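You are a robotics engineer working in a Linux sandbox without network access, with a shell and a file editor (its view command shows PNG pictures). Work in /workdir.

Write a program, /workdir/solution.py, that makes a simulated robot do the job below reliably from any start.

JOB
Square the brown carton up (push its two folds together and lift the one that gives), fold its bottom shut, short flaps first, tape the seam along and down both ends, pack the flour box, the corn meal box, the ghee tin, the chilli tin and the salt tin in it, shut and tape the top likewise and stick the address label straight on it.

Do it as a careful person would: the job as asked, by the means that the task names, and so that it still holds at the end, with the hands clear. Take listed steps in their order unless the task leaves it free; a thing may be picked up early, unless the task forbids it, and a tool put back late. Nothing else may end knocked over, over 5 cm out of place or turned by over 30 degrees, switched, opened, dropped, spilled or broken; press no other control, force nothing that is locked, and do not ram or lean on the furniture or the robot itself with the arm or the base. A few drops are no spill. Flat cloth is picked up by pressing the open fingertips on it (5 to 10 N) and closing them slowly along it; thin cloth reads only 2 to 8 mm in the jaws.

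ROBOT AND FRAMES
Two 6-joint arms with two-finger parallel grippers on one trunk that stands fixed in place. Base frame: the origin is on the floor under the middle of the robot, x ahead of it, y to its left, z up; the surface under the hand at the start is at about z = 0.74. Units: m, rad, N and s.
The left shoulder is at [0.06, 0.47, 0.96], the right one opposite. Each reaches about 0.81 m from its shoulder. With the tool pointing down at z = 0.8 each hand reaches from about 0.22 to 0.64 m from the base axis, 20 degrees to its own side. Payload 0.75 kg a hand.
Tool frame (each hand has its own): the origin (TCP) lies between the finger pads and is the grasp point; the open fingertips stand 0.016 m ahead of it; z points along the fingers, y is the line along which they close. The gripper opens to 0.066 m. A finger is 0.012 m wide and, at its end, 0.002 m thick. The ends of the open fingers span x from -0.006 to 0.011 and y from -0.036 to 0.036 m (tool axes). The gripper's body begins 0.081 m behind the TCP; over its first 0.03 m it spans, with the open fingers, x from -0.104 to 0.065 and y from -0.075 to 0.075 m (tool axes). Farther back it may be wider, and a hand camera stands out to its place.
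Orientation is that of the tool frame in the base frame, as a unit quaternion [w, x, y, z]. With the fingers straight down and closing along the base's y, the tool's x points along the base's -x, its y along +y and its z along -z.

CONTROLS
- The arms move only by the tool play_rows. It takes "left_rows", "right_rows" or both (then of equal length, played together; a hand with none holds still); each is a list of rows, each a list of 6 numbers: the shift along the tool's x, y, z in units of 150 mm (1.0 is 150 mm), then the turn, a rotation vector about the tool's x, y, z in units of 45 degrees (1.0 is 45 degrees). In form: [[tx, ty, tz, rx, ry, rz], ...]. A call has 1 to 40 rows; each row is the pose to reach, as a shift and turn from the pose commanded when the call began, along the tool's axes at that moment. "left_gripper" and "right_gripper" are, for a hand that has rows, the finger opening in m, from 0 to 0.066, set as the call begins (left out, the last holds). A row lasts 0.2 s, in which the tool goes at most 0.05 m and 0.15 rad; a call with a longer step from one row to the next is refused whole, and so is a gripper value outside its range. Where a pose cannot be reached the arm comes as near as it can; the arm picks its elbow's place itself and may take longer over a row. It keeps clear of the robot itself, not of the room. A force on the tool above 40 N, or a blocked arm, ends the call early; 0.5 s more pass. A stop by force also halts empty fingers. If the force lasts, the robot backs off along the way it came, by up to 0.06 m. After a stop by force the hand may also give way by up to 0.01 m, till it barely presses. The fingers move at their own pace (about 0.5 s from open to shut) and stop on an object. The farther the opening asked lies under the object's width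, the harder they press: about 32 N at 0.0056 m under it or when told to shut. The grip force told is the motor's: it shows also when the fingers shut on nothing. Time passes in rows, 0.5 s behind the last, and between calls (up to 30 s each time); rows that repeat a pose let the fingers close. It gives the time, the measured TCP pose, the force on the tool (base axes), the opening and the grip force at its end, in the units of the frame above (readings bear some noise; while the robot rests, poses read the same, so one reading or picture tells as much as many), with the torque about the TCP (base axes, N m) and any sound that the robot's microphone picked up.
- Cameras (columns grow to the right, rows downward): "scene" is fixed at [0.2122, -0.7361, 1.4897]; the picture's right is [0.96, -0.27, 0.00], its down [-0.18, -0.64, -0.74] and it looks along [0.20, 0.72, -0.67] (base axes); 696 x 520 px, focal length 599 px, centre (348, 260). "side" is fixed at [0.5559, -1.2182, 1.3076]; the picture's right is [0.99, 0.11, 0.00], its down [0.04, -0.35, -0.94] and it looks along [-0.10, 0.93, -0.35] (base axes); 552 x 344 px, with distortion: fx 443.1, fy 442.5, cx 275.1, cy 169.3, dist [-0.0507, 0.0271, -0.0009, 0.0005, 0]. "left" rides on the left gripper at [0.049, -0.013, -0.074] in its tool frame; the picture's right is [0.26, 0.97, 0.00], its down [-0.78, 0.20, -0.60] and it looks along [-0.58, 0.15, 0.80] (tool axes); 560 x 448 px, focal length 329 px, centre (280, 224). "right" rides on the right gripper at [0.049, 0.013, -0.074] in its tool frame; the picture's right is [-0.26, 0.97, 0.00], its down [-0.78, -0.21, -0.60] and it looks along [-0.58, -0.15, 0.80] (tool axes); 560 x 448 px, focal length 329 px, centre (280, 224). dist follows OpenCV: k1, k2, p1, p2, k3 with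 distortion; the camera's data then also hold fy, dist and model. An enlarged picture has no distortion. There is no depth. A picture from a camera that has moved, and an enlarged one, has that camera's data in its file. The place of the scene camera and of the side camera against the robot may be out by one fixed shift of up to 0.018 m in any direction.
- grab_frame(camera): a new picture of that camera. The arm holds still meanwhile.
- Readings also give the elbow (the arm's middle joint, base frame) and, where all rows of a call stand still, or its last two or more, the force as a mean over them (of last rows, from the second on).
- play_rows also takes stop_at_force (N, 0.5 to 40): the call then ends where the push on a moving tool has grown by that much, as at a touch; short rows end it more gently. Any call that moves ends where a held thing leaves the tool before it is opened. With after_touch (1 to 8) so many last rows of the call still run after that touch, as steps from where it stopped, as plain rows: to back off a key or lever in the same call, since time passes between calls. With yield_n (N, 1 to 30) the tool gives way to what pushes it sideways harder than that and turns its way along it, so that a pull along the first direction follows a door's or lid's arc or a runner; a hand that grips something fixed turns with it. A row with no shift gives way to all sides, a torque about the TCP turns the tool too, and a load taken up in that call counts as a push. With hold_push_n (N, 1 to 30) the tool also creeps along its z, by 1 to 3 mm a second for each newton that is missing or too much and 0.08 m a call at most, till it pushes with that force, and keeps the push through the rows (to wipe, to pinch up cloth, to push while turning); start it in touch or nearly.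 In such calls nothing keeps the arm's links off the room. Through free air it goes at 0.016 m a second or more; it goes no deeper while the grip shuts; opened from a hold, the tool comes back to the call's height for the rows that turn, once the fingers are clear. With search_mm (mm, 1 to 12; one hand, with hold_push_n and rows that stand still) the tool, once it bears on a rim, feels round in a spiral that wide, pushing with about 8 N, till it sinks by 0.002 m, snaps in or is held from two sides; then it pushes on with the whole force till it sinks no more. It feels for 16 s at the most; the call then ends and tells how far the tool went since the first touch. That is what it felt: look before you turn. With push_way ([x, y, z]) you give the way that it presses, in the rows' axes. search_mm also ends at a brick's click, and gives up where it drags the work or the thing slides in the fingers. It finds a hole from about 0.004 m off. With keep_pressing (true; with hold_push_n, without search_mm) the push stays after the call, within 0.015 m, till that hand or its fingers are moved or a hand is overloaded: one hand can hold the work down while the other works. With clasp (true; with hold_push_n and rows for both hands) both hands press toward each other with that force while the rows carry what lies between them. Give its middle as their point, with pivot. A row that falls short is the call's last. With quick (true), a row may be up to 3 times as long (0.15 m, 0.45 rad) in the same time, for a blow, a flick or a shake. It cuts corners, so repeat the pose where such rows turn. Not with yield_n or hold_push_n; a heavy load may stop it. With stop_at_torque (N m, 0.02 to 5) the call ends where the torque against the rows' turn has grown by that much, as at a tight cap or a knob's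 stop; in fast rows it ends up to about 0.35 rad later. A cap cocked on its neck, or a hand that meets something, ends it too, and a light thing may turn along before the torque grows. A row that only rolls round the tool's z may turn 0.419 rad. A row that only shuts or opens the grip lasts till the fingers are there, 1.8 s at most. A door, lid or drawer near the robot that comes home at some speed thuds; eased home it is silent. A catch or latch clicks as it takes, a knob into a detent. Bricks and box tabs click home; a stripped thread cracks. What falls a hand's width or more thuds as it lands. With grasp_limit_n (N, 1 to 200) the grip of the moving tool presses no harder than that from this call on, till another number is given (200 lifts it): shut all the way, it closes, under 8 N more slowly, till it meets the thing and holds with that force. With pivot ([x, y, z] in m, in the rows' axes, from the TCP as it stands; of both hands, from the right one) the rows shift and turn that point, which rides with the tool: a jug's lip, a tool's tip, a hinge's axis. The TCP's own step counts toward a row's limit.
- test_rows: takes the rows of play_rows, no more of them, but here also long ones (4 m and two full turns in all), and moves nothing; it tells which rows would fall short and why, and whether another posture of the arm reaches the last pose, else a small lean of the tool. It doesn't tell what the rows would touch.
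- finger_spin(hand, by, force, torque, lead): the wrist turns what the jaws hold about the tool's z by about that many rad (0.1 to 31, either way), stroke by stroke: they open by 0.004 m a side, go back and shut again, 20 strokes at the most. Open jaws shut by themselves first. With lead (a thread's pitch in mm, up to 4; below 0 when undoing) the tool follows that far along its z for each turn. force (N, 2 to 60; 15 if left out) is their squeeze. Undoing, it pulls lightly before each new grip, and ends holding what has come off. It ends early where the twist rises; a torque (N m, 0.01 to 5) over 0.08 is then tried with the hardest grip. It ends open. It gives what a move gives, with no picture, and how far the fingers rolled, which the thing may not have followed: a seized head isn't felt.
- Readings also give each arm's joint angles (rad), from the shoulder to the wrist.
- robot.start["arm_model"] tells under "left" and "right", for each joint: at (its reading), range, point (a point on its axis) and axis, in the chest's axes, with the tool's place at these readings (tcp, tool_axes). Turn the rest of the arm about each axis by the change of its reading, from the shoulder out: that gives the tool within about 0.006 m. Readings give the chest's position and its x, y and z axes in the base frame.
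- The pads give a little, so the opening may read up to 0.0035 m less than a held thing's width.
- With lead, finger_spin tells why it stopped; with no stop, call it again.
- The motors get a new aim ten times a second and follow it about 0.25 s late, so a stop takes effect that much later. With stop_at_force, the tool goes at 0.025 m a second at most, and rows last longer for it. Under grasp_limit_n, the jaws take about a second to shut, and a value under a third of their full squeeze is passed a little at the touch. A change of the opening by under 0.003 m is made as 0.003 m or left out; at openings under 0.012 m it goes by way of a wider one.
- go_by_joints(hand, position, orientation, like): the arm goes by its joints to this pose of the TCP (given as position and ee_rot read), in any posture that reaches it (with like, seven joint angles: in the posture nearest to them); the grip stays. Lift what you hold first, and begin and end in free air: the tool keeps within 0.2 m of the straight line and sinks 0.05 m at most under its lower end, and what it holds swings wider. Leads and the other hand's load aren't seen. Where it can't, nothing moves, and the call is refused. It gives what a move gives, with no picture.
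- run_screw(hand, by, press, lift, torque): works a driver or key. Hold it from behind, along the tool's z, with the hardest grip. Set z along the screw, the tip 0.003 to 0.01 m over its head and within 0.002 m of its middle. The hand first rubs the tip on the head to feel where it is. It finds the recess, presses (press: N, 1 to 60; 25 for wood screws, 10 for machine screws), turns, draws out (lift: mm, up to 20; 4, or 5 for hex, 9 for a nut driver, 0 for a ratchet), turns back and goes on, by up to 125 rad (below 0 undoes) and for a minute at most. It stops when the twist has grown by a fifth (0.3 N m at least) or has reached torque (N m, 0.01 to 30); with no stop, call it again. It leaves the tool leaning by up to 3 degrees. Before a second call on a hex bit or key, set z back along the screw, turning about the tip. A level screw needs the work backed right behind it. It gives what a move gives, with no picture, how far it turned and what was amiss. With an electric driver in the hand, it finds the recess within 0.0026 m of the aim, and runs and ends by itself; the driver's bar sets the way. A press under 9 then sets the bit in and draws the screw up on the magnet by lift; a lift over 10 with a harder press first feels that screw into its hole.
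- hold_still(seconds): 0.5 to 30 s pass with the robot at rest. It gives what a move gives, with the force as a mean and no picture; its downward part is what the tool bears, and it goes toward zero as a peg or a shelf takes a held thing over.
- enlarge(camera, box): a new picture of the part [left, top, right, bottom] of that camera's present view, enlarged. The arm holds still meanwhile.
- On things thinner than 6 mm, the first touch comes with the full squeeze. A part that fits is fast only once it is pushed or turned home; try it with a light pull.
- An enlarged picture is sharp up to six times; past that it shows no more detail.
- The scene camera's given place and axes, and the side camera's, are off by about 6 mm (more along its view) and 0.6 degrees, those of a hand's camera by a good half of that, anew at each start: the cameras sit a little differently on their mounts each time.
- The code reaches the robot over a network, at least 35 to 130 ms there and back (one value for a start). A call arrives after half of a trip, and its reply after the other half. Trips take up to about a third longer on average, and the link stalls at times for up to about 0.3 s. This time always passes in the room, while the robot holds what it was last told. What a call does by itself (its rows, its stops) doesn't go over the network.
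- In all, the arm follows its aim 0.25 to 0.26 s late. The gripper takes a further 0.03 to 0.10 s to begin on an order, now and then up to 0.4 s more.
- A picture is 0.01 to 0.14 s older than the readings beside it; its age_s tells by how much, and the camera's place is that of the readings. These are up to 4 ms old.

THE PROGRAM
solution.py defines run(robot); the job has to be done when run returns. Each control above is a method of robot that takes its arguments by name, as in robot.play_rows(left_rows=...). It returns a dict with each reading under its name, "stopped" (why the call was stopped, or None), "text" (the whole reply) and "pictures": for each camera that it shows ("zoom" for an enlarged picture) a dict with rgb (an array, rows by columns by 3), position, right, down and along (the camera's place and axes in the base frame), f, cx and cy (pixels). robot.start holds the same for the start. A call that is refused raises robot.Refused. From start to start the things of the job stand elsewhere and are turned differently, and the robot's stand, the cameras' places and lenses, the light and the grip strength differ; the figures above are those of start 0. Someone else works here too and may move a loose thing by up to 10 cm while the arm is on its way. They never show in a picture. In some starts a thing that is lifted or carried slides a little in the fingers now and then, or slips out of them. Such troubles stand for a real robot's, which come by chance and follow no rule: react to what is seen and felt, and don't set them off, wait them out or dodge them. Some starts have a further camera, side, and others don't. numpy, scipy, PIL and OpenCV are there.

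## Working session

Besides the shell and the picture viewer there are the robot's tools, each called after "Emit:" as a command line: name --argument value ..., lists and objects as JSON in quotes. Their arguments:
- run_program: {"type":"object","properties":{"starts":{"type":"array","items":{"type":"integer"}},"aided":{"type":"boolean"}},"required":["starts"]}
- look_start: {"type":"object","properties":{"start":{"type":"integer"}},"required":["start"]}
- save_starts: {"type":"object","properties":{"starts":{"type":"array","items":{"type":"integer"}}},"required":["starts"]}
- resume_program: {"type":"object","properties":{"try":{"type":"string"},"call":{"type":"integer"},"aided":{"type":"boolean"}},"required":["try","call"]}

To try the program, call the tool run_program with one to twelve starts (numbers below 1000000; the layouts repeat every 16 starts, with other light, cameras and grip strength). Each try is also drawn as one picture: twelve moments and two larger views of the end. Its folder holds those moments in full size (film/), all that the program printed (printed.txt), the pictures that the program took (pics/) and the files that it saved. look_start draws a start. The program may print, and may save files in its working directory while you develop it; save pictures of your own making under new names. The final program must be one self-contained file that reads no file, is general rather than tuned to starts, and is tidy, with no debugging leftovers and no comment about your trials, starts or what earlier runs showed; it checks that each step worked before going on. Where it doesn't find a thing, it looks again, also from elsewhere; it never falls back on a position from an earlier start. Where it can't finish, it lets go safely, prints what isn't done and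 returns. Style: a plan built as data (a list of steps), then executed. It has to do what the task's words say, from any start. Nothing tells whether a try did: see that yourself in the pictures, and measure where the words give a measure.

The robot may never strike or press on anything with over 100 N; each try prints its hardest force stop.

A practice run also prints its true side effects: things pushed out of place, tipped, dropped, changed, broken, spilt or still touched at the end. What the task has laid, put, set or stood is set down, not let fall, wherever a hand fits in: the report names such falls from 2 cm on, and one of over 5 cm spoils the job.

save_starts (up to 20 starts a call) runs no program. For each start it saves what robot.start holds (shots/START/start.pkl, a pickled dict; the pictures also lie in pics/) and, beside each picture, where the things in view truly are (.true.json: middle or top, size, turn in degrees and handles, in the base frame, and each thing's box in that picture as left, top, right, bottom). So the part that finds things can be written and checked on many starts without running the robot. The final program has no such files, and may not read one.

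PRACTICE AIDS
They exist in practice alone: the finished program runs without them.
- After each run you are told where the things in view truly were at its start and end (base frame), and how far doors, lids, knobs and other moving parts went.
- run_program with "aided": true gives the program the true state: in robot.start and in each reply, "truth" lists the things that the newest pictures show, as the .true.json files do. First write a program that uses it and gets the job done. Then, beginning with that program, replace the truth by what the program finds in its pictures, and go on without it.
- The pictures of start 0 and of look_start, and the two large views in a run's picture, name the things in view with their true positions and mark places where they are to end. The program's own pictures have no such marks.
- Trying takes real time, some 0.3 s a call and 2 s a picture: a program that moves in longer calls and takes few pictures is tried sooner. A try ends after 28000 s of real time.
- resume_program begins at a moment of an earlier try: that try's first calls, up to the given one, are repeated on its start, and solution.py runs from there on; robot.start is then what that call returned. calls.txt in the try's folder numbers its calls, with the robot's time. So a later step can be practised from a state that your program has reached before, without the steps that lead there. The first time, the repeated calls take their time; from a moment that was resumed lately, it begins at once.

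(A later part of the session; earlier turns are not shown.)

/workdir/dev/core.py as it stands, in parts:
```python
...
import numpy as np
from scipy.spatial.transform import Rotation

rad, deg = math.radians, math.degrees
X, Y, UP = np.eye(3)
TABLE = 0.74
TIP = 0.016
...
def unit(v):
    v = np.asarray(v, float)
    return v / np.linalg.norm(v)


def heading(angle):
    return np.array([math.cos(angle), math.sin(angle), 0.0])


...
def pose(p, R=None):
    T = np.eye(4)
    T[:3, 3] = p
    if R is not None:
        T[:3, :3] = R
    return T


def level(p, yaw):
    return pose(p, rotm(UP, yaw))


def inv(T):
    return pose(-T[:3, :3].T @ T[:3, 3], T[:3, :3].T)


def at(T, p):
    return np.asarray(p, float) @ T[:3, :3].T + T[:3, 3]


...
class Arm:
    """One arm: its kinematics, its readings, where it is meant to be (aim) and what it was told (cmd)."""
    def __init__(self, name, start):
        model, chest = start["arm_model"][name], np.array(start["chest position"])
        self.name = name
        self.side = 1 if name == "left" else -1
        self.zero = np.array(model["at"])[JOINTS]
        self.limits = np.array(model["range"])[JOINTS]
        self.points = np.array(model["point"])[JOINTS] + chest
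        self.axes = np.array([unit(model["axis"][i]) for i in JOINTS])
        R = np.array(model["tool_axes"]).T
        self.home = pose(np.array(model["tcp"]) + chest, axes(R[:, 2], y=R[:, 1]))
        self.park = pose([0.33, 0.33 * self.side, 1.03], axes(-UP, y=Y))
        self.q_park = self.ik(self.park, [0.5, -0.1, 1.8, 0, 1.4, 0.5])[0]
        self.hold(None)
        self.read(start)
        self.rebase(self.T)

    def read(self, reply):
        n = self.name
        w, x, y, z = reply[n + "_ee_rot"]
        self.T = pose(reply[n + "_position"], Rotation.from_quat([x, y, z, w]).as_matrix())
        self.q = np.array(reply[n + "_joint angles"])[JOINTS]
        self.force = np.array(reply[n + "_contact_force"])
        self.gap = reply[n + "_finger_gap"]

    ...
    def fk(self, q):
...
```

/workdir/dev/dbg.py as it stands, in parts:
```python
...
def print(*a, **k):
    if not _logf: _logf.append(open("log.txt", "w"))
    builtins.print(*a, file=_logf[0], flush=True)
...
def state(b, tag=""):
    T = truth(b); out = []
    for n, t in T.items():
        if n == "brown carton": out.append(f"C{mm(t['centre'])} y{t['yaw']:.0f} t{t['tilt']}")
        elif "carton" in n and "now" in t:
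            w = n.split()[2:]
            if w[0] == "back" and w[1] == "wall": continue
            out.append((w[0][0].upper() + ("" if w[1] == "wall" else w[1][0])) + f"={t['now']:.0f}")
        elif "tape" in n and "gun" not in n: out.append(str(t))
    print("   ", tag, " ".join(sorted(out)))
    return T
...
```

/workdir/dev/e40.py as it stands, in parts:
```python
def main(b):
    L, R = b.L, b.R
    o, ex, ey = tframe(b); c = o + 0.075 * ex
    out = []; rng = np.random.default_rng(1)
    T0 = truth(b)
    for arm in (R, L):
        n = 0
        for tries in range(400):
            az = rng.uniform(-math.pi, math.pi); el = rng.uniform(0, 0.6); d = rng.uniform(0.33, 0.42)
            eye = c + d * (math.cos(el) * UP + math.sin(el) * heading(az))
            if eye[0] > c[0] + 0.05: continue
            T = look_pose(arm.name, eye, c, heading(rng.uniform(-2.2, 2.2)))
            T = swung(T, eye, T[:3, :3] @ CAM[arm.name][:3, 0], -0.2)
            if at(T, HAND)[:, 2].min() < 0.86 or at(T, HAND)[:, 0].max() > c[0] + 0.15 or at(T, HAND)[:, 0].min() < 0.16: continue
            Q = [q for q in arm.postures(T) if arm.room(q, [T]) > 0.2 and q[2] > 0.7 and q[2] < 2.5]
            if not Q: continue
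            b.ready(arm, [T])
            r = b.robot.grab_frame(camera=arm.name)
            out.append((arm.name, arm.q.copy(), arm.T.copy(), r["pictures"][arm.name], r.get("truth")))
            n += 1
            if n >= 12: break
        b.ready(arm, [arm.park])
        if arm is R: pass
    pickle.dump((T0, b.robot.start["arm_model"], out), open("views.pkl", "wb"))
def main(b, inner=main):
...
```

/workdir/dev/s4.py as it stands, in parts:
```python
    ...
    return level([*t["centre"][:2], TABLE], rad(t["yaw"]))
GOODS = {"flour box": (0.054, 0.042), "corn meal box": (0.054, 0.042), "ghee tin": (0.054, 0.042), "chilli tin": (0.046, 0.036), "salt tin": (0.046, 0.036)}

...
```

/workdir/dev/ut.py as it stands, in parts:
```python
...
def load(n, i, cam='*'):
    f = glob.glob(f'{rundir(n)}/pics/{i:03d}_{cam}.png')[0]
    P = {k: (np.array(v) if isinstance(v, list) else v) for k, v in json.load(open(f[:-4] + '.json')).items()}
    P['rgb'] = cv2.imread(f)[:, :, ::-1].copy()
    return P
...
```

View /tmp/m.png

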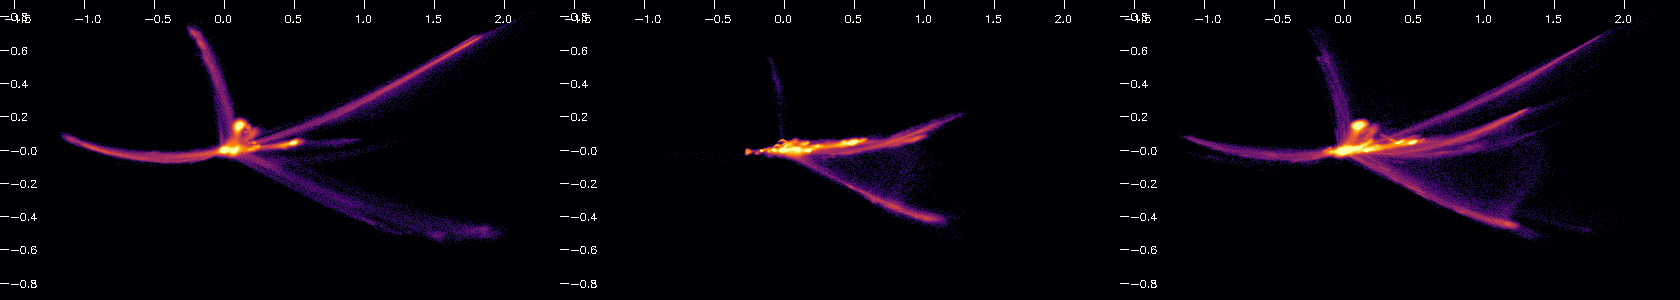

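```bash
cd /workdir/dev; cat > vis.py <<'EOF'


# ---------------------------------------------------------------- pictures

def ramp(v, low, high):
    return np.clip((v - low) / (high - low), 0, 1)


class View:
    """A picture, its colours measured against grey, and its camera, whose given place is out by error."""

    def __init__(self, picture, arm=None):
        self.rgb = picture["rgb"]
        self.T = pose(picture["position"], np.column_stack([picture[k] for k in ("right", "down", "along")]))
        self.f, self.centre = picture["f"], np.array([picture["cx"], picture["cy"]])
        self.pivot = self.T[:3, 3] if arm is None else arm.tips
        self.doubt = np.repeat([0.012, 0.012] if arm is None else [0.04, 0.003], 3)
        self.error = np.zeros(6)
        smooth = cv2.GaussianBlur(self.rgb.astype(np.float32), (0, 0), 0.8)
        r, g, b = np.moveaxis(np.log(smooth + 8), 2, 0)
        light, warm, green = smooth.mean(2), r - b, g - (r + b) / 2
        grey = (np.abs(warm - 0.03) < 0.2) & (np.abs(green) < 0.08) & (light > 70) & (light < 240)
        usual = [np.median(v[grey]) for v in (light, warm, green)] if grey.sum() > 500 else [130.0, 0.0, 0.0]
        self.light, self.warm, self.green = light / usual[0], warm - usual[1], green - usual[2]
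        dark = (self.light < 0.55) & (np.abs(self.warm) < 0.17) & (np.abs(self.green) < 0.08)
        self.hidden = cv2.dilate(cv2.morphologyEx(dark.astype(np.uint8), cv2.MORPH_OPEN, np.ones((7, 7))), np.ones((7, 7)))

    def colour(self, name):
        """How much (0 to 1) each pixel has of this colour."""
        w, g = self.warm, self.green
        if name == "brown":
            return ramp(w, 0.12, 0.42) * ramp(g + 0.06 * w, -0.06, -0.02) * ramp(0.25 * w - g, -0.05, -0.01)
        if name == "orange":
            return ramp(w, 0.66, 0.9) * ramp(g, -0.08, -0.03) * ramp(0.26 * w - g, -0.02, 0.03)
        if name == "red":
            return ramp(w, 0.15, 0.55) * ramp(-g - 0.15 * w, -0.02, 0.04)
        if name == "yellow":
            return ramp(w, 0.3, 0.9) * ramp(g - 0.25 * w, -0.02, 0.03)
        if name == "blue":
            return ramp(-w, 0.12, 0.45) * ramp(-g, -0.25, -0.15)
        if name == "green":
            return ramp(g - 1.2 * np.maximum(w, 0), 0.1, 0.3)
        return ramp(self.light, 1.1, 1.4) * ramp(-np.hypot(w, g), -0.3, -0.2)

    def camera(self, error=None):
        error = self.error if error is None else error
        R = Rotation.from_rotvec(error[:3]).as_matrix()
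        return pose(self.pivot + error[3:] + R @ (self.T[:3, 3] - self.pivot), R @ self.T[:3, :3])

    def pixels(self, points, error=None):
        p = at(inv(self.camera(error)), points)
        return self.centre + self.f * p[..., :2] / np.maximum(p[..., 2:], 0.02)

    def ground(self, pixels, z):
        """Where the rays through these pixels meet the height z."""
        C = self.camera()
        u = (np.asarray(pixels, float) - self.centre) / self.f
        d = np.concatenate([u, np.ones_like(u[..., :1])], -1) @ C[:3, :3].T
        return C[:3, 3] + d * (z - C[2, 3]) / np.minimum(d[..., 2:], -1e-3)

    def sample(self, image, pixels, outside=0.0):
        u = np.asarray(pixels, np.float32)
        values = map_coordinates(image, [u[..., 1].ravel(), u[..., 0].ravel()], np.float32, order=1, cval=outside)
        return values.reshape(u.shape[:-1])

    def outline(self, solids, spacing=5):
        """Points along the outline of convex solids: the two corners that each lies between, its share, its normal."""
        u = self.pixels(np.concatenate(solids))
        size = np.array(self.rgb.shape[1::-1])
        cover, rims, first = np.zeros(size[::-1], np.uint8), [], 0
        for solid in solids:
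            hull = first + cv2.convexHull(u[first:first + len(solid)].astype(np.float32), returnPoints=False)[:, 0]
            cv2.fillConvexPoly(cover, np.round(np.clip(u[hull], -4000, 4000) * 8).astype(np.int32), 1, shift=3)
            rims += zip(hull, np.roll(hull, -1))
            first += len(solid)
        rows = []
        for i, j in rims:
            length = np.linalg.norm(u[j] - u[i])
            n = min(200, round(length / spacing))
            rows += [(i, j, (k + 0.5) / n, (u[j, 1] - u[i, 1]) / length, (u[i, 0] - u[j, 0]) / length) for k in range(n)]
        rows = np.array(rows).reshape(-1, 5)
        i, j, t, normal = rows[:, 0].astype(int), rows[:, 1].astype(int), rows[:, 2:3], rows[:, 3:]
        p = u[i] * (1 - t) + u[j] * t
        free = sum(self.sample(cover, p + d * normal, 1) for d in (1.8, 4.5)) < 0.5
        free &= self.sample(cover, p - 3 * normal) > 0.5
        return i[free], j[free], t[free], normal[free]

    def edges(self, mask, points, normals, reach):
        """How far along each normal the mask ends, how sharply, and whether that place can be seen."""
        d = np.arange(-reach - 3, reach + 4)
        line = points[:, None] + d[:, None] * normals[:, None]
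        profile, blind = self.sample(mask, line), self.sample(self.hidden, line, 1) > 0
        part = lambda v, k: v[:, 3 + k:v.shape[1] - 3 + k]
        fall = sum(w * (part(profile, -k) - part(profile, k)) for k, w in ((1, 0.4), (2, 0.35), (3, 0.25)))
        fall[part(blind, 0) | part(blind, 2) | part(blind, -2)] = 0
        best = np.argmax(fall * (1 - 0.4 * (d[3:-3] / reach) ** 2), 1)
        a, b, c = (fall[np.arange(len(best)), np.clip(best + k, 0, 2 * reach)] for k in (-1, 0, 1))
        fine = np.clip(0.5 * (a - c) / np.minimum(a - 2 * b + c, -1e-3), -0.5, 0.5)
        return best - reach + fine, b, ~blind[:, reach + 3]


def fit(shape, guess, doubt, views, masks, reaches=(16, 12, 8, 5, 3, 3), start=None):
    """Adjust a shape's values, and the cameras, till its outline lies on the masks' edges.

    Returns the values, the share of the visible outline that lies on an edge, and the number of such points."""
    n = len(guess)
    prior = np.concatenate([guess] + [np.zeros(6)] * len(views))
    spread = np.concatenate([doubt] + [view.doubt for view in views])
    x = np.concatenate([guess if start is None else start] + [view.error for view in views])
    for reach in reaches:
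        solids = shape(x[:n])
        corners = np.concatenate(solids)
        varied = [np.concatenate(shape(x[:n] + 1e-3 * spread[k] * np.eye(n)[k])) for k in range(n)]
        slopes, offsets, weights, visible = [], [], [], 0
        for k, (view, mask) in enumerate(zip(views, masks)):
            i, j, t, normal = view.outline(solids)
            along = lambda u: u[i] * (1 - t) + u[j] * t
            p = along(view.pixels(corners))
            offset, sharpness, seen = view.edges(mask, p, normal, reach)
            moved = {m: view.pixels(c) for m, c in enumerate(varied)}
            moved.update({n + 6 * k + m: view.pixels(corners, view.error + 1e-3 * view.doubt * np.eye(6)[m]) for m in range(6)})
            J = np.zeros((len(p), len(x)))
            for m, u in moved.items():
                J[:, m] = 1e3 * ((along(u) - p) * normal).sum(1)
            slopes.append(J), offsets.append(offset), weights.append(ramp(sharpness, 0.15, 0.45))
            visible += seen.sum()
        J, offset, weight = np.concatenate(slopes), np.concatenate(offsets), np.concatenate(weights)
        step = np.zeros(len(x))
        for width in (reach, 0.5 * reach, 0.3 * reach):
            w = weight / (1 + ((offset - J @ step) / width) ** 2) ** 2 / max(2.0, reach) ** 2
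            step = np.linalg.solve(J.T @ (J * w[:, None]) + np.eye(len(x)), J.T @ (w * offset) - (x - prior) / spread)
        x = x + step * spread
        for k, view in enumerate(views):
            view.error = x[n + 6 * k:n + 6 * k + 6]
    good = int(((np.abs(offset - J @ step) < 1.6) & (weight > 0.3)).sum())
    return x[:n], good / max(visible, 1), good


# ---------------------------------------------------------------- shapes

LONG, SHORT, FLAP, BOARD = 0.21, 0.15, 0.077, 0.0036
HINGE = {"long": 0.0505, "short": 0.0465}
CUBE = np.array([[i, j, k] for i in (0, 1) for j in (0, 1) for k in (0, 1)], float)
LYING = np.column_stack([X, UP, -Y])


def block(corner, *sides):
    return corner + CUBE @ np.array(sides)


def carton(upper, lower, shear=0.0, stance=np.eye(3)):
    """The boards of the carton as it rests on the table.

    upper and lower are the flaps' angles, inward, at the walls toward -y, +x, +y and -x; shear leans the short walls."""
    across = SHORT * heading(math.pi / 2 - shear)
    posts = np.array([0 * X, LONG * X, LONG * X + across, across]) - (LONG * X + across) / 2
    boards = []
    for k, kind in enumerate(("long", "short") * 2):
        a, side = posts[k], posts[(k + 1) % 4] - posts[k]
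        u, h = unit(side), HINGE[kind]
        out = np.array([u[1], -u[0], 0])
        boards.append(block(a - h * UP, side, BOARD * out, 2 * h * UP))
        for way, angle in ((UP, upper[k]), (-UP, lower[k])):
            c, s = math.cos(angle), math.sin(angle)
            n = c * out + s * way
            boards.append(block(a + INSET * u + h * way + BOARD / 2 * (out - n), side - 2 * INSET * u, BOARD * n, FLAP * (c * way - s * out)))
    boards = np.array(boards) @ stance.T
    return boards - boards[..., 2].min() * UP
INSET = 0.002
EOF
sed -i 's/^from scipy.spatial.transform import Rotation/from scipy.ndimage import map_coordinates\nfrom scipy.spatial.transform import Rotation/' core.py
cat > vt.py <<'EOF'
import pickle, glob, json, sys, time
exec(open('/workdir/dev/core.py').read()); exec(open('/workdir/dev/vis.py').read())
np.set_printoptions(precision=1, suppress=True, linewidth=200)
def mm(v): return np.round(np.asarray(v) * 1000).astype(int).tolist()
class A:
    def __init__(s, T, gap=0.066, name=None): s.T = T; s.tips = at(T, [0, 0, TIP]); s.gap = gap; s.name = name
def draw(view, solids, col=(0, 255, 0), im=None, k=1):
    im = cv2.resize(view.rgb, None, fx=k, fy=k, interpolation=cv2.INTER_CUBIC) if im is None else im
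    u = view.pixels(np.concatenate(solids)); i, j, t, n = view.outline(solids, 3)
    for p in u[i] * (1 - t) + u[j] * t: cv2.circle(im, tuple(np.round(((p + 0.5) * k - 0.5) * 4).astype(int).tolist()), 2, col, -1, cv2.LINE_AA, 2)
    return im
def sheet(ims, cols, s=1.0, f='/tmp/m.png'):
    ims = [cv2.resize(i, None, fx=s, fy=s, interpolation=cv2.INTER_AREA) for i in ims]
    H, W = max(i.shape[0] for i in ims), max(i.shape[1] for i in ims)
    M = np.zeros((H * ((len(ims) + cols - 1) // cols), W * min(cols, len(ims)), 3), np.uint8)
    for k, im in enumerate(ims): M[k // cols * H:k // cols * H + im.shape[0], k % cols * W:k % cols * W + im.shape[1]] = im if im.ndim == 3 else im[..., None]
    cv2.imwrite(f, M[:, :, ::-1])
EOF
cat > v1.py <<'EOF'
exec(open('vt.py').read())
T0, model, out = pickle.load(open(glob.glob(f'/workdir/runs/{sys.argv[1]}*/views.pkl')[0], 'rb'))
c = T0['brown carton']; yaw = rad(c['yaw']); o = np.array([*c['centre'][:2], TABLE]) + 0.075 * heading(yaw)
shape = lambda v: list(at(level([v[0], v[1], TABLE], v[2]), carton([0] * 4, [0] * 4, rad(88), LYING)))
ims = []; res = []
for name, q, T, pic, _ in out:
    v = View(pic, A(T)); v.doubt = np.repeat([0.1, 0.02], 3); t0 = time.time()
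    x, share, n = fit(shape, [o[0], o[1], yaw], [1e-5] * 3, [v], [v.colour('brown')], (30, 24, 16, 12, 8, 5, 3, 3))
    print(name, q, 'rot', np.degrees(v.error[:3]), 'tool', np.degrees(T[:3, :3].T @ v.error[:3]), mm(v.error[3:]), mm(T[:3, :3].T @ v.error[3:]), f'{share:.2f} {n} {time.time()-t0:.2f}s')
    im = draw(v, shape(x)); im[v.hidden > 0] //= 2; ims.append(im); res.append((name, q, T, v.error))
sheet([ims[k] for k in (0, 4, 9, 12, 14, 16)], 3)
pickle.dump((model, res), open(f'/tmp/err{sys.argv[1]}.pkl', 'wb'))
EOF
python3 v1.py 087
```

```text
right [0.9 0.7 0.9 0.5 1.2 1.5] rot [-2.1 -2.6  5.2] tool [ 2.6 -1.3 -5.4] [-2, -2, -5] [-2, -5, 3] 0.95 188 0.03s
right [0.9 0.2 1.7 0.8 0.6 0.9] rot [-1.9 -3.5  5.8] tool [ 2.4  0.8 -6.5] [-5, 1, -5] [4, -5, 4] 1.00 209 0.03s
right [0.9 0.3 1.6 0.7 0.6 1.6] rot [-1.9 -3.7  5.7] tool [ 2.1 -0.4 -6.7] [-7, -2, -6] [-2, -9, 2] 1.00 236 0.03s
right [1.2 0.2 1.6 0.2 0.7 1.4] rot [-2.8 -3.8  5.1] tool [ 1.9 -0.7 -6.7] [-3, -4, -7] [1, -9, 3] 1.00 175 0.03s
right [1.  0.4 1.6 0.6 0.7 0.8] rot [-2.  -3.1  5.8] tool [ 2.3  1.  -6.4] [-3, -2, -4] [2, -5, 2] 0.94 204 0.03s
right [ 1.3  0.4  1.4  2.7 -0.6 -0.1] rot [-0.1 -4.2  5.4] tool [-0.6  2.7 -6.3] [-2, 7, 5] [9, -1, 0] 0.98 225 0.03s
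right [1.1 0.1 1.7 0.4 0.5 1.8] rot [-2.7 -4.1  5.2] tool [ 1.6 -0.5 -6.9] [-7, -3, -8] [-2, -10, 2] 1.00 206 0.03s
right [ 1.3  0.6  0.9 -0.4  1.6 -0.4] rot [-3.3 -1.6  4.1] tool [ 1.5  1.6 -5. ] [3, -4, 4] [5, -4, -2] 0.99 156 0.03s
right [1.  0.4 1.6 0.4 0.4 2.2] rot [-2.4 -3.4  5.4] tool [ 1.6 -0.6 -6.6] [-7, -1, -6] [-3, -8, 2] 0.97 229 0.04s
right [ 1.1  0.4  1.1 -0.1  1.3 -0.8] rot [-2.7 -1.5  4.8] tool [ 0.2  1.8 -5.4] [5, -4, 2] [5, -4, -2] 0.99 153 0.03s
right [0.9 0.4 1.3 0.6 1.  0.9] rot [-1.8 -2.7  5.6] tool [ 2.8  0.3 -5.9] [-1, -3, -4] [-1, -5, 1] 0.98 211 0.04s
right [0.9 0.4 1.4 0.6 0.9 1.1] rot [-1.9 -3.6  5.5] tool [ 2.5 -0.4 -6.4] [-6, -1, -7] [2, -7, 4] 0.96 207 0.04s
left [ 0.9 -0.2  1.9  0.   0.8  2.6] rot [-0.4  0.9  1.6] tool [-0.1 -0.3 -1.9] [-2, -3, 4] [4, 2, -3] 0.99 189 0.03s
left [ 0.1 -0.   2.   0.9  1.3  0.8] rot [0.1 1.2 1.4] tool [ 0.2 -0.1 -1.8] [4, -6, 10] [8, -9, -2] 0.98 215 0.03s
left [ 0.9 -0.   1.9 -0.   1.1  0.1] rot [-0.2 -0.3  2.2] tool [-0.4 -0.3 -2.2] [-9, -4, 0] [3, -9, 0] 0.99 186 0.03s
left [0.6 0.3 1.4 0.4 1.3 1.5] rot [-0.1  1.3  1.4] tool [-0.3  0.6 -1.8] [2, -3, 6] [4, -4, -4] 0.95 166 0.03s
left [0.7 0.5 1.  0.3 1.8 0.6] rot [-0.   0.5  1.4] tool [ 0.5  0.3 -1.4] [-3, -3, 5] [4, -4, -4] 0.97 205 0.03s
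left [0.6 0.3 1.3 0.4 1.6 1.1] rot [0.9 0.7 1.2] tool [-0.6 -0.1 -1.6] [-1, -9, 6] [7, -8, -2] 0.93 184 0.03s
left [0.6 0.3 1.4 0.4 1.4 1.4] rot [-0.   1.3  1.5] tool [-0.3  0.7 -1.8] [2, -4, 6] [4, -5, -4] 0.95 182 0.03s
left [0.8 0.2 1.5 0.3 1.2 1.5] rot [ 0.3 -0.6  1.8] tool [ 0.6 -0.9 -1.6] [-8, -6, 2] [10, 2, 0] 0.97 176 0.03s
left [ 0.7 -0.   1.9  0.3  1.3  0.3] rot [-0.4  0.4  1.7] tool [ 0.5 -0.2 -1.7] [-5, -3, 4] [3, -6, -3] 0.96 215 0.03s
left [0.4 0.3 1.4 0.6 1.5 1.1] rot [0.5 1.3 1.1] tool [-0.4  0.3 -1.7] [3, -7, 8] [6, -9, -3] 0.96 195 0.03s
left [ 1.   0.1  1.5 -0.2  1.1  2.8] rot [-0.   0.8  1.5] tool [-0.2 -0.6 -1.6] [-3, -4, 2] [4, 3, -2] 0.94 178 0.03s
left [0.7 0.  1.6 0.2 1.1 2.3] rot [0.1 0.6 1.4] tool [ 0.  -0.3 -1.5] [-2, -5, 5] [7, 2, -3] 0.98 198 0.03s
```

View /tmp/m.png

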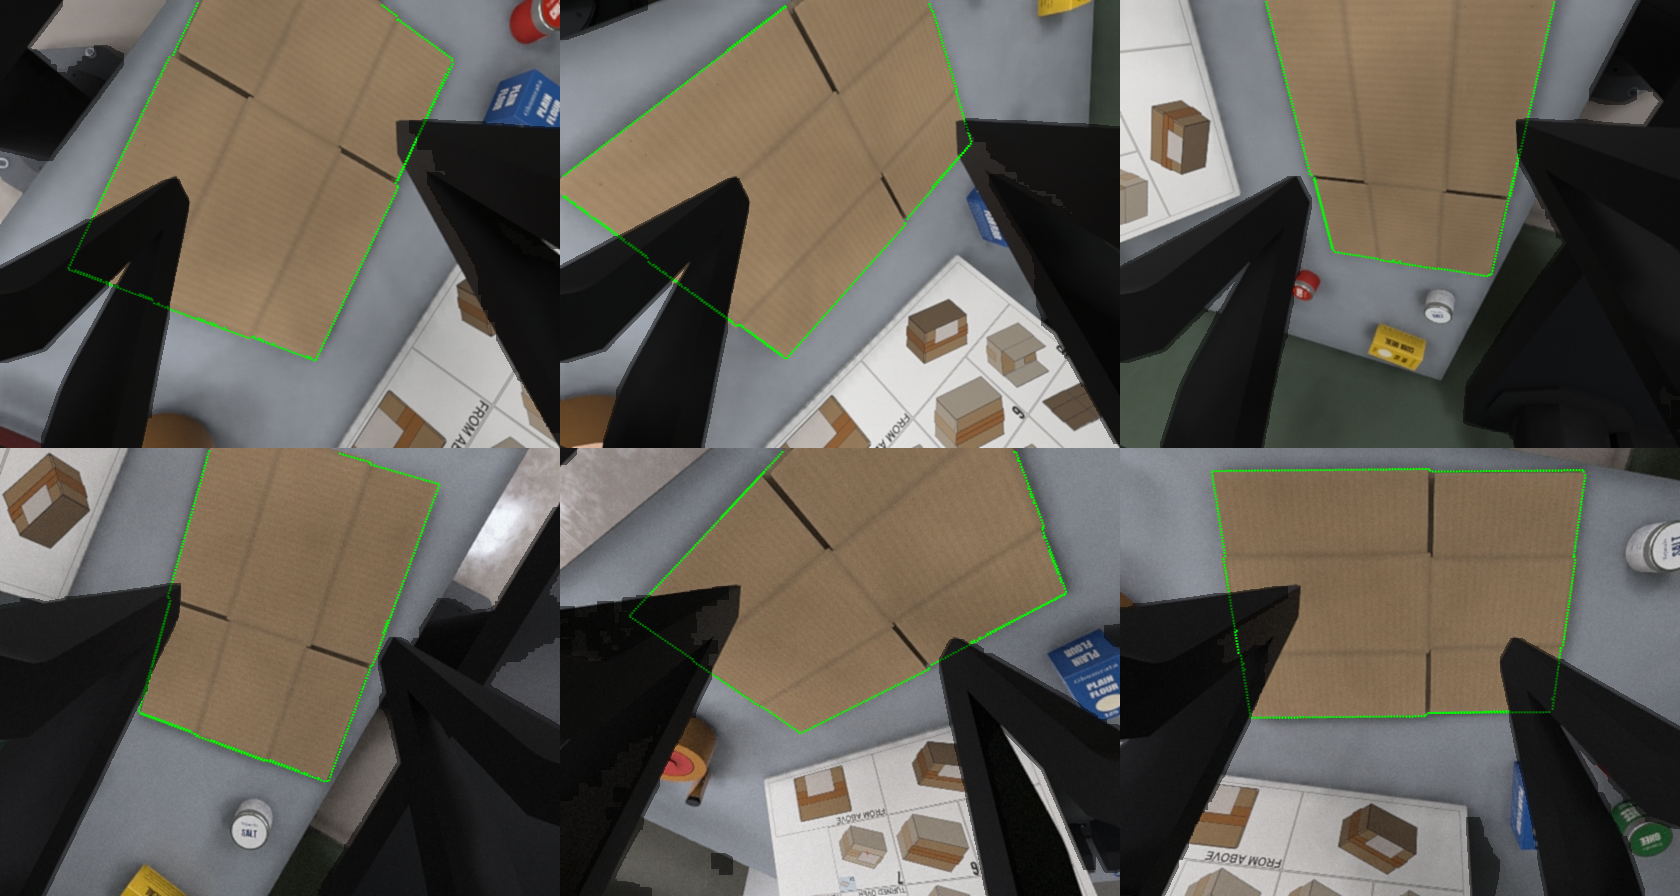

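```bash
cd /workdir/dev; cat > v2.py <<'EOF'
exec(open('vt.py').read())
T0, model, out = pickle.load(open(glob.glob(f'/workdir/runs/{sys.argv[1]}*/views.pkl')[0], 'rb'))
st = pickle.load(open(f'/workdir/shots/{sys.argv[2]}/start.pkl', 'rb')); st['arm_model'] = model
c = T0['brown carton']; yaw = rad(c['yaw']); o = np.array([*c['centre'][:2], TABLE]) + 0.075 * heading(yaw)
shape = lambda v: list(at(level([v[0], v[1], TABLE], v[2]), carton([0] * 4, [0] * 4, rad(88), LYING)))
solids = shape([o[0], o[1], yaw]); corners = np.concatenate(solids)
for side in ('right', 'left'):
    arm = Arm(side, st); D = []
    for name, q, T, pic, _ in out:
        if name != side: continue
        v = View(pic, A(T)); v.doubt = np.repeat([0.1, 0.02], 3); m = v.colour('brown')
        fit(shape, [o[0], o[1], yaw], [1e-5] * 3, [v], [m], (30, 24, 16, 12, 8, 5, 3, 3))
        i, j, t, n = v.outline(solids); al = lambda u: u[i] * (1 - t) + u[j] * t
        p = al(v.pixels(corners)); off, sh, seen = v.edges(m, p, n, 3); k = (sh > 0.4) & (abs(off) < 2)
        J = np.stack([((al(v.pixels(corners, v.error + 1e-5 * np.eye(6)[a])) - p) * n).sum(1) / 1e-5 for a in range(6)], 1)[k]
        F, pts, ln = arm.fk(q); tips = at(T, [0, 0, TIP]); R = T[:3, :3]
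        Aq = np.vstack([ln.T, np.cross(ln, tips - pts).T]); At = np.block([[R, 0 * R], [0 * R, R]])
        D.append((J, off[k] + J @ v.error, Aq, At, v.error, np.sqrt((off[k] ** 2).mean())))
    print(side, 'own rms', np.round([d[5] for d in D], 2).mean().round(2))
    for tag, B, sp in (('tool rot', lambda d: d[3][:, :3], [0.1] * 3), ('tool', lambda d: d[3], [0.1] * 3 + [0.01] * 3), ('joints', lambda d: d[2], [0.05] * 6),
                       ('world rot+tool', lambda d: np.c_[np.eye(6), d[3]], [0.03] * 3 + [0.005] * 3 + [0.1] * 3 + [0.005] * 3),
                       ('joints+tool', lambda d: np.c_[d[2], d[3]], [0.04] * 6 + [0.04] * 3 + [0.01] * 3), ('joints+mount', lambda d: np.c_[d[2], d[3]], [0.05] * 6 + [0.006] * 3 + [0.003] * 3)):
        M = np.vstack([d[0] @ B(d) for d in D]) * sp; y = np.concatenate([d[1] for d in D])
        th = np.linalg.solve(M.T @ M / 25 + np.eye(len(sp)), M.T @ y / 25) * sp
        r = [np.sqrt(((d[0] @ B(d) @ th - d[1]) ** 2).mean()) for d in D]
        print(' ', tag, np.round(r, 1), '|', ' '.join(f'{t*1000:.0f}' for t in th))
        if tag == 'joints+mount': print('     fingertip error', [mm((d[2] @ th[:6])[3:]) for d in D])
EOF
python3 v2.py 087 3
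```

```text
right own rms 0.53
  tool rot [ 6.9  4.1  5.1  3.8  3.1 17.4  4.3  3.9  6.   6.3  4.   3.2] | 39 12 -88
  tool [ 6.8  4.3  4.8  3.9  3.5 16.   4.1  4.2  6.9  6.9  4.2  3. ] | 73 16 -67 0 13 -1
  joints [1.6 1.5 1.5 2.3 3.6 2.1 2.  0.9 1.6 2.4 1.7 0.9] | 15 9 -12 -45 28 -66
  world rot+tool [3.4 2.2 1.5 5.6 1.7 9.5 5.1 4.4 5.1 2.4 1.7 1.5] | -72 -72 136 -0 6 -1 -7 20 70 -2 5 -4
  joints+tool [0.7 0.7 0.7 1.  0.6 0.7 0.7 0.5 0.7 0.5 0.5 0.7] | 7 8 -16 -28 32 -43 12 4 -40 -2 -2 0
  joints+mount [0.7 0.7 0.7 1.  0.6 0.7 0.7 0.5 0.7 0.5 0.5 0.7] | 7 8 -16 -28 32 -82 10 4 -1 -2 -2 0
     fingertip error [[-3, -3, -4], [-6, 1, -2], [-5, 1, -3], [-1, -1, -3], [-5, 0, -3], [0, 10, 7], [-3, 1, -3], [1, -4, 2], [-4, 1, -3], [1, -4, 0], [-3, -2, -3], [-4, -1, -3]]
left own rms 0.6
  tool rot [4.8 3.4 3.4 2.6 3.2 2.2 2.8 2.9 3.9 2.8 5.6 3.9] | 8 12 -27
  tool [4.1 3.5 2.9 1.6 2.3 1.6 1.4 1.9 4.1 2.4 5.2 3.5] | 0 -13 -26 9 -3 0
  joints [0.8 1.  1.6 0.9 0.9 1.1 0.9 0.9 1.2 1.1 0.9 1.1] | -8 -15 10 20 0 13
  world rot+tool [1.3 1.9 1.2 0.7 1.5 0.9 0.8 1.  1.1 0.8 1.  0.8] | -15 20 31 -0 0 3 -18 -8 1 3 -6 -0
  joints+tool [0.7 0.7 0.7 0.6 0.5 0.7 0.6 0.7 0.8 0.7 0.8 0.8] | -6 1 -4 18 7 13 -6 -9 -10 3 -4 -1
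  joints+mount [0.7 0.7 0.7 0.6 0.5 0.7 0.6 0.8 0.8 0.7 0.7 0.8] | -6 1 -4 18 7 22 -4 -7 -0 2 -3 -2
     fingertip error [[0, 0, 1], [2, -1, 4], [-1, -1, 1], [0, -1, 2], [-1, 0, 2], [-1, -1, 3], [0, -1, 2], [-1, -1, 2], [-1, -1, 2], [0, -1, 3], [-1, 0, 0], [-1, -1, 1]]
```

```bash
cd /workdir/dev; cat > v3.py <<'EOF'
exec(open('vt.py').read())
rows=[]
for name in ('salt tin','ghee tin','chilli tin','flour box','corn meal box'):
    ims=[]
    for k in range(16):
        st=pickle.load(open(f'../shots/{k}/start.pkl','rb'))
        for t in json.load(open(f'../shots/{k}/pics/000_left.true.json'))['things']:
            if t['name']==name and 'box' in t:
                l,tp,r,b=t['box']; cx,cy=(l+r)//2,(tp+b)//2; h=max(r-l,b-tp)*2//3+4
                if h<28: continue
                im=cv2.copyMakeBorder(st['pictures']['left']['rgb'],100,100,100,100,0)[cy-h+100:cy+h+100,cx-h+100:cx+h+100]
                im=cv2.resize(im,(160,160),interpolation=cv2.INTER_CUBIC); cv2.putText(im,str(k),(2,14),0,0.5,(255,255,0),1); ims.append(im)
    n=10
    rows+= (ims+[np.zeros((160,160,3),'u1')]*n)[:n]
sheet(rows,10)
EOF
python3 v3.py
```

```text
(no output)
```

View /tmp/m.png

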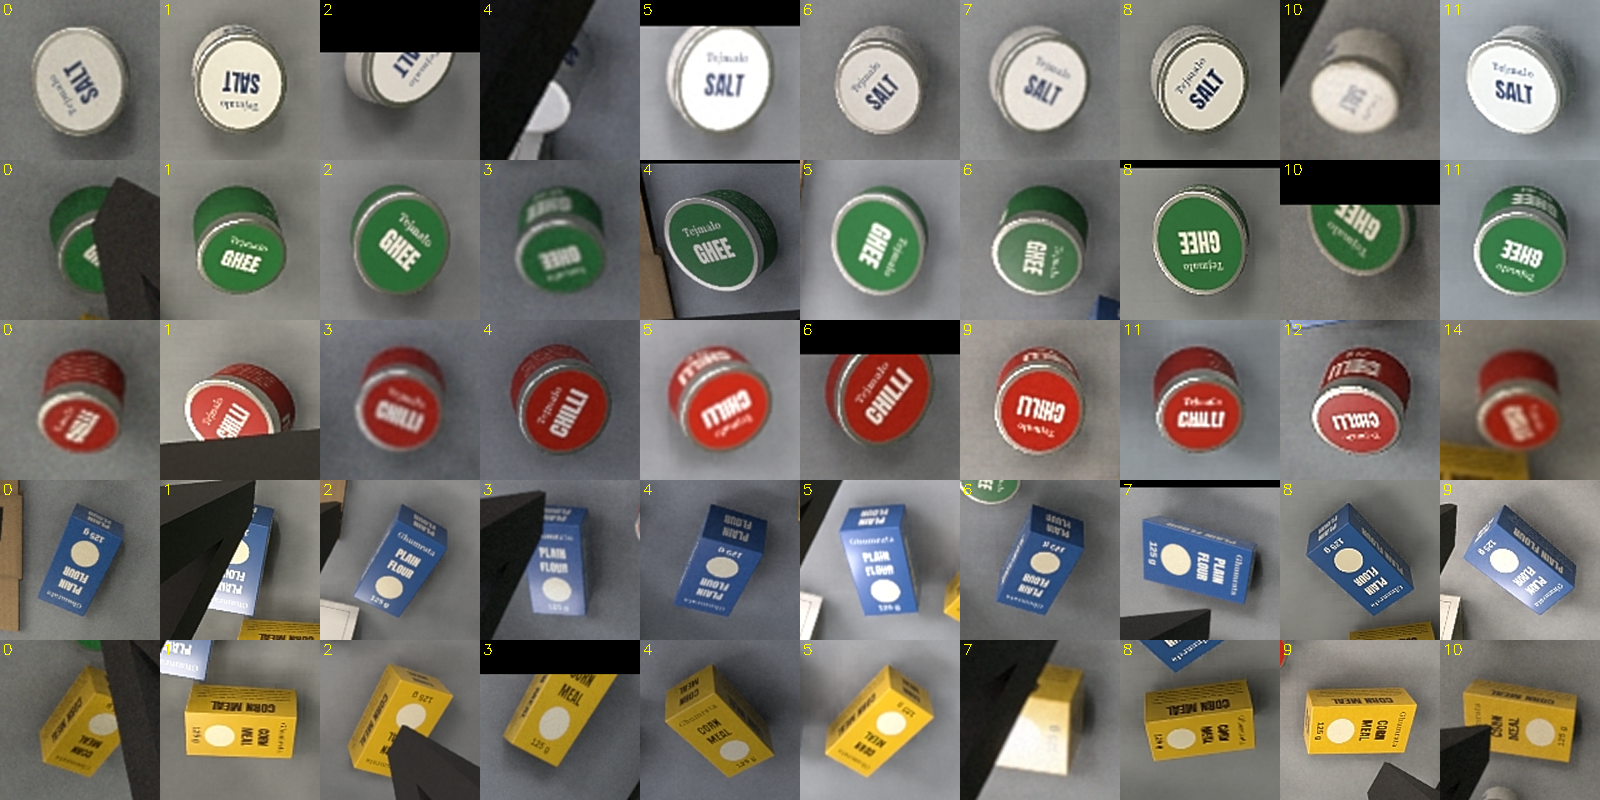

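```bash
cd /workdir/dev; python3 topv.py; python3 - <<'EOF'
import json,glob,math
for k in range(16):
    T={}
    for f in glob.glob(f'../shots/{k}/pics/*.true.json'):
        for t in json.load(open(f))['things']: T[t['name']]=t
    c=T['brown carton']; a=math.radians(c['yaw'])
    s=f"{k:2d} mid({c['centre'][0]+0.075*math.cos(a):.3f},{c['centre'][1]+0.075*math.sin(a):.3f}) {c['yaw']:.0f} "
    for n in ('flour box','corn meal box','ghee tin','chilli tin','salt tin'):
        t=T.get(n); s+=f" {n[:2]}({t['centre'][0]*100:.0f},{t['centre'][1]*100:.0f})" if t else ' -'
    print(s)
EOF
```

```text
 0 mid(0.470,0.031) -84  fl(45,28) co(57,47) gh(46,43) ch(63,32) sa(33,26)Traceback (most recent call last):
  File "<stdin>", line 6, in <module>
KeyError: 'brown carton'
```

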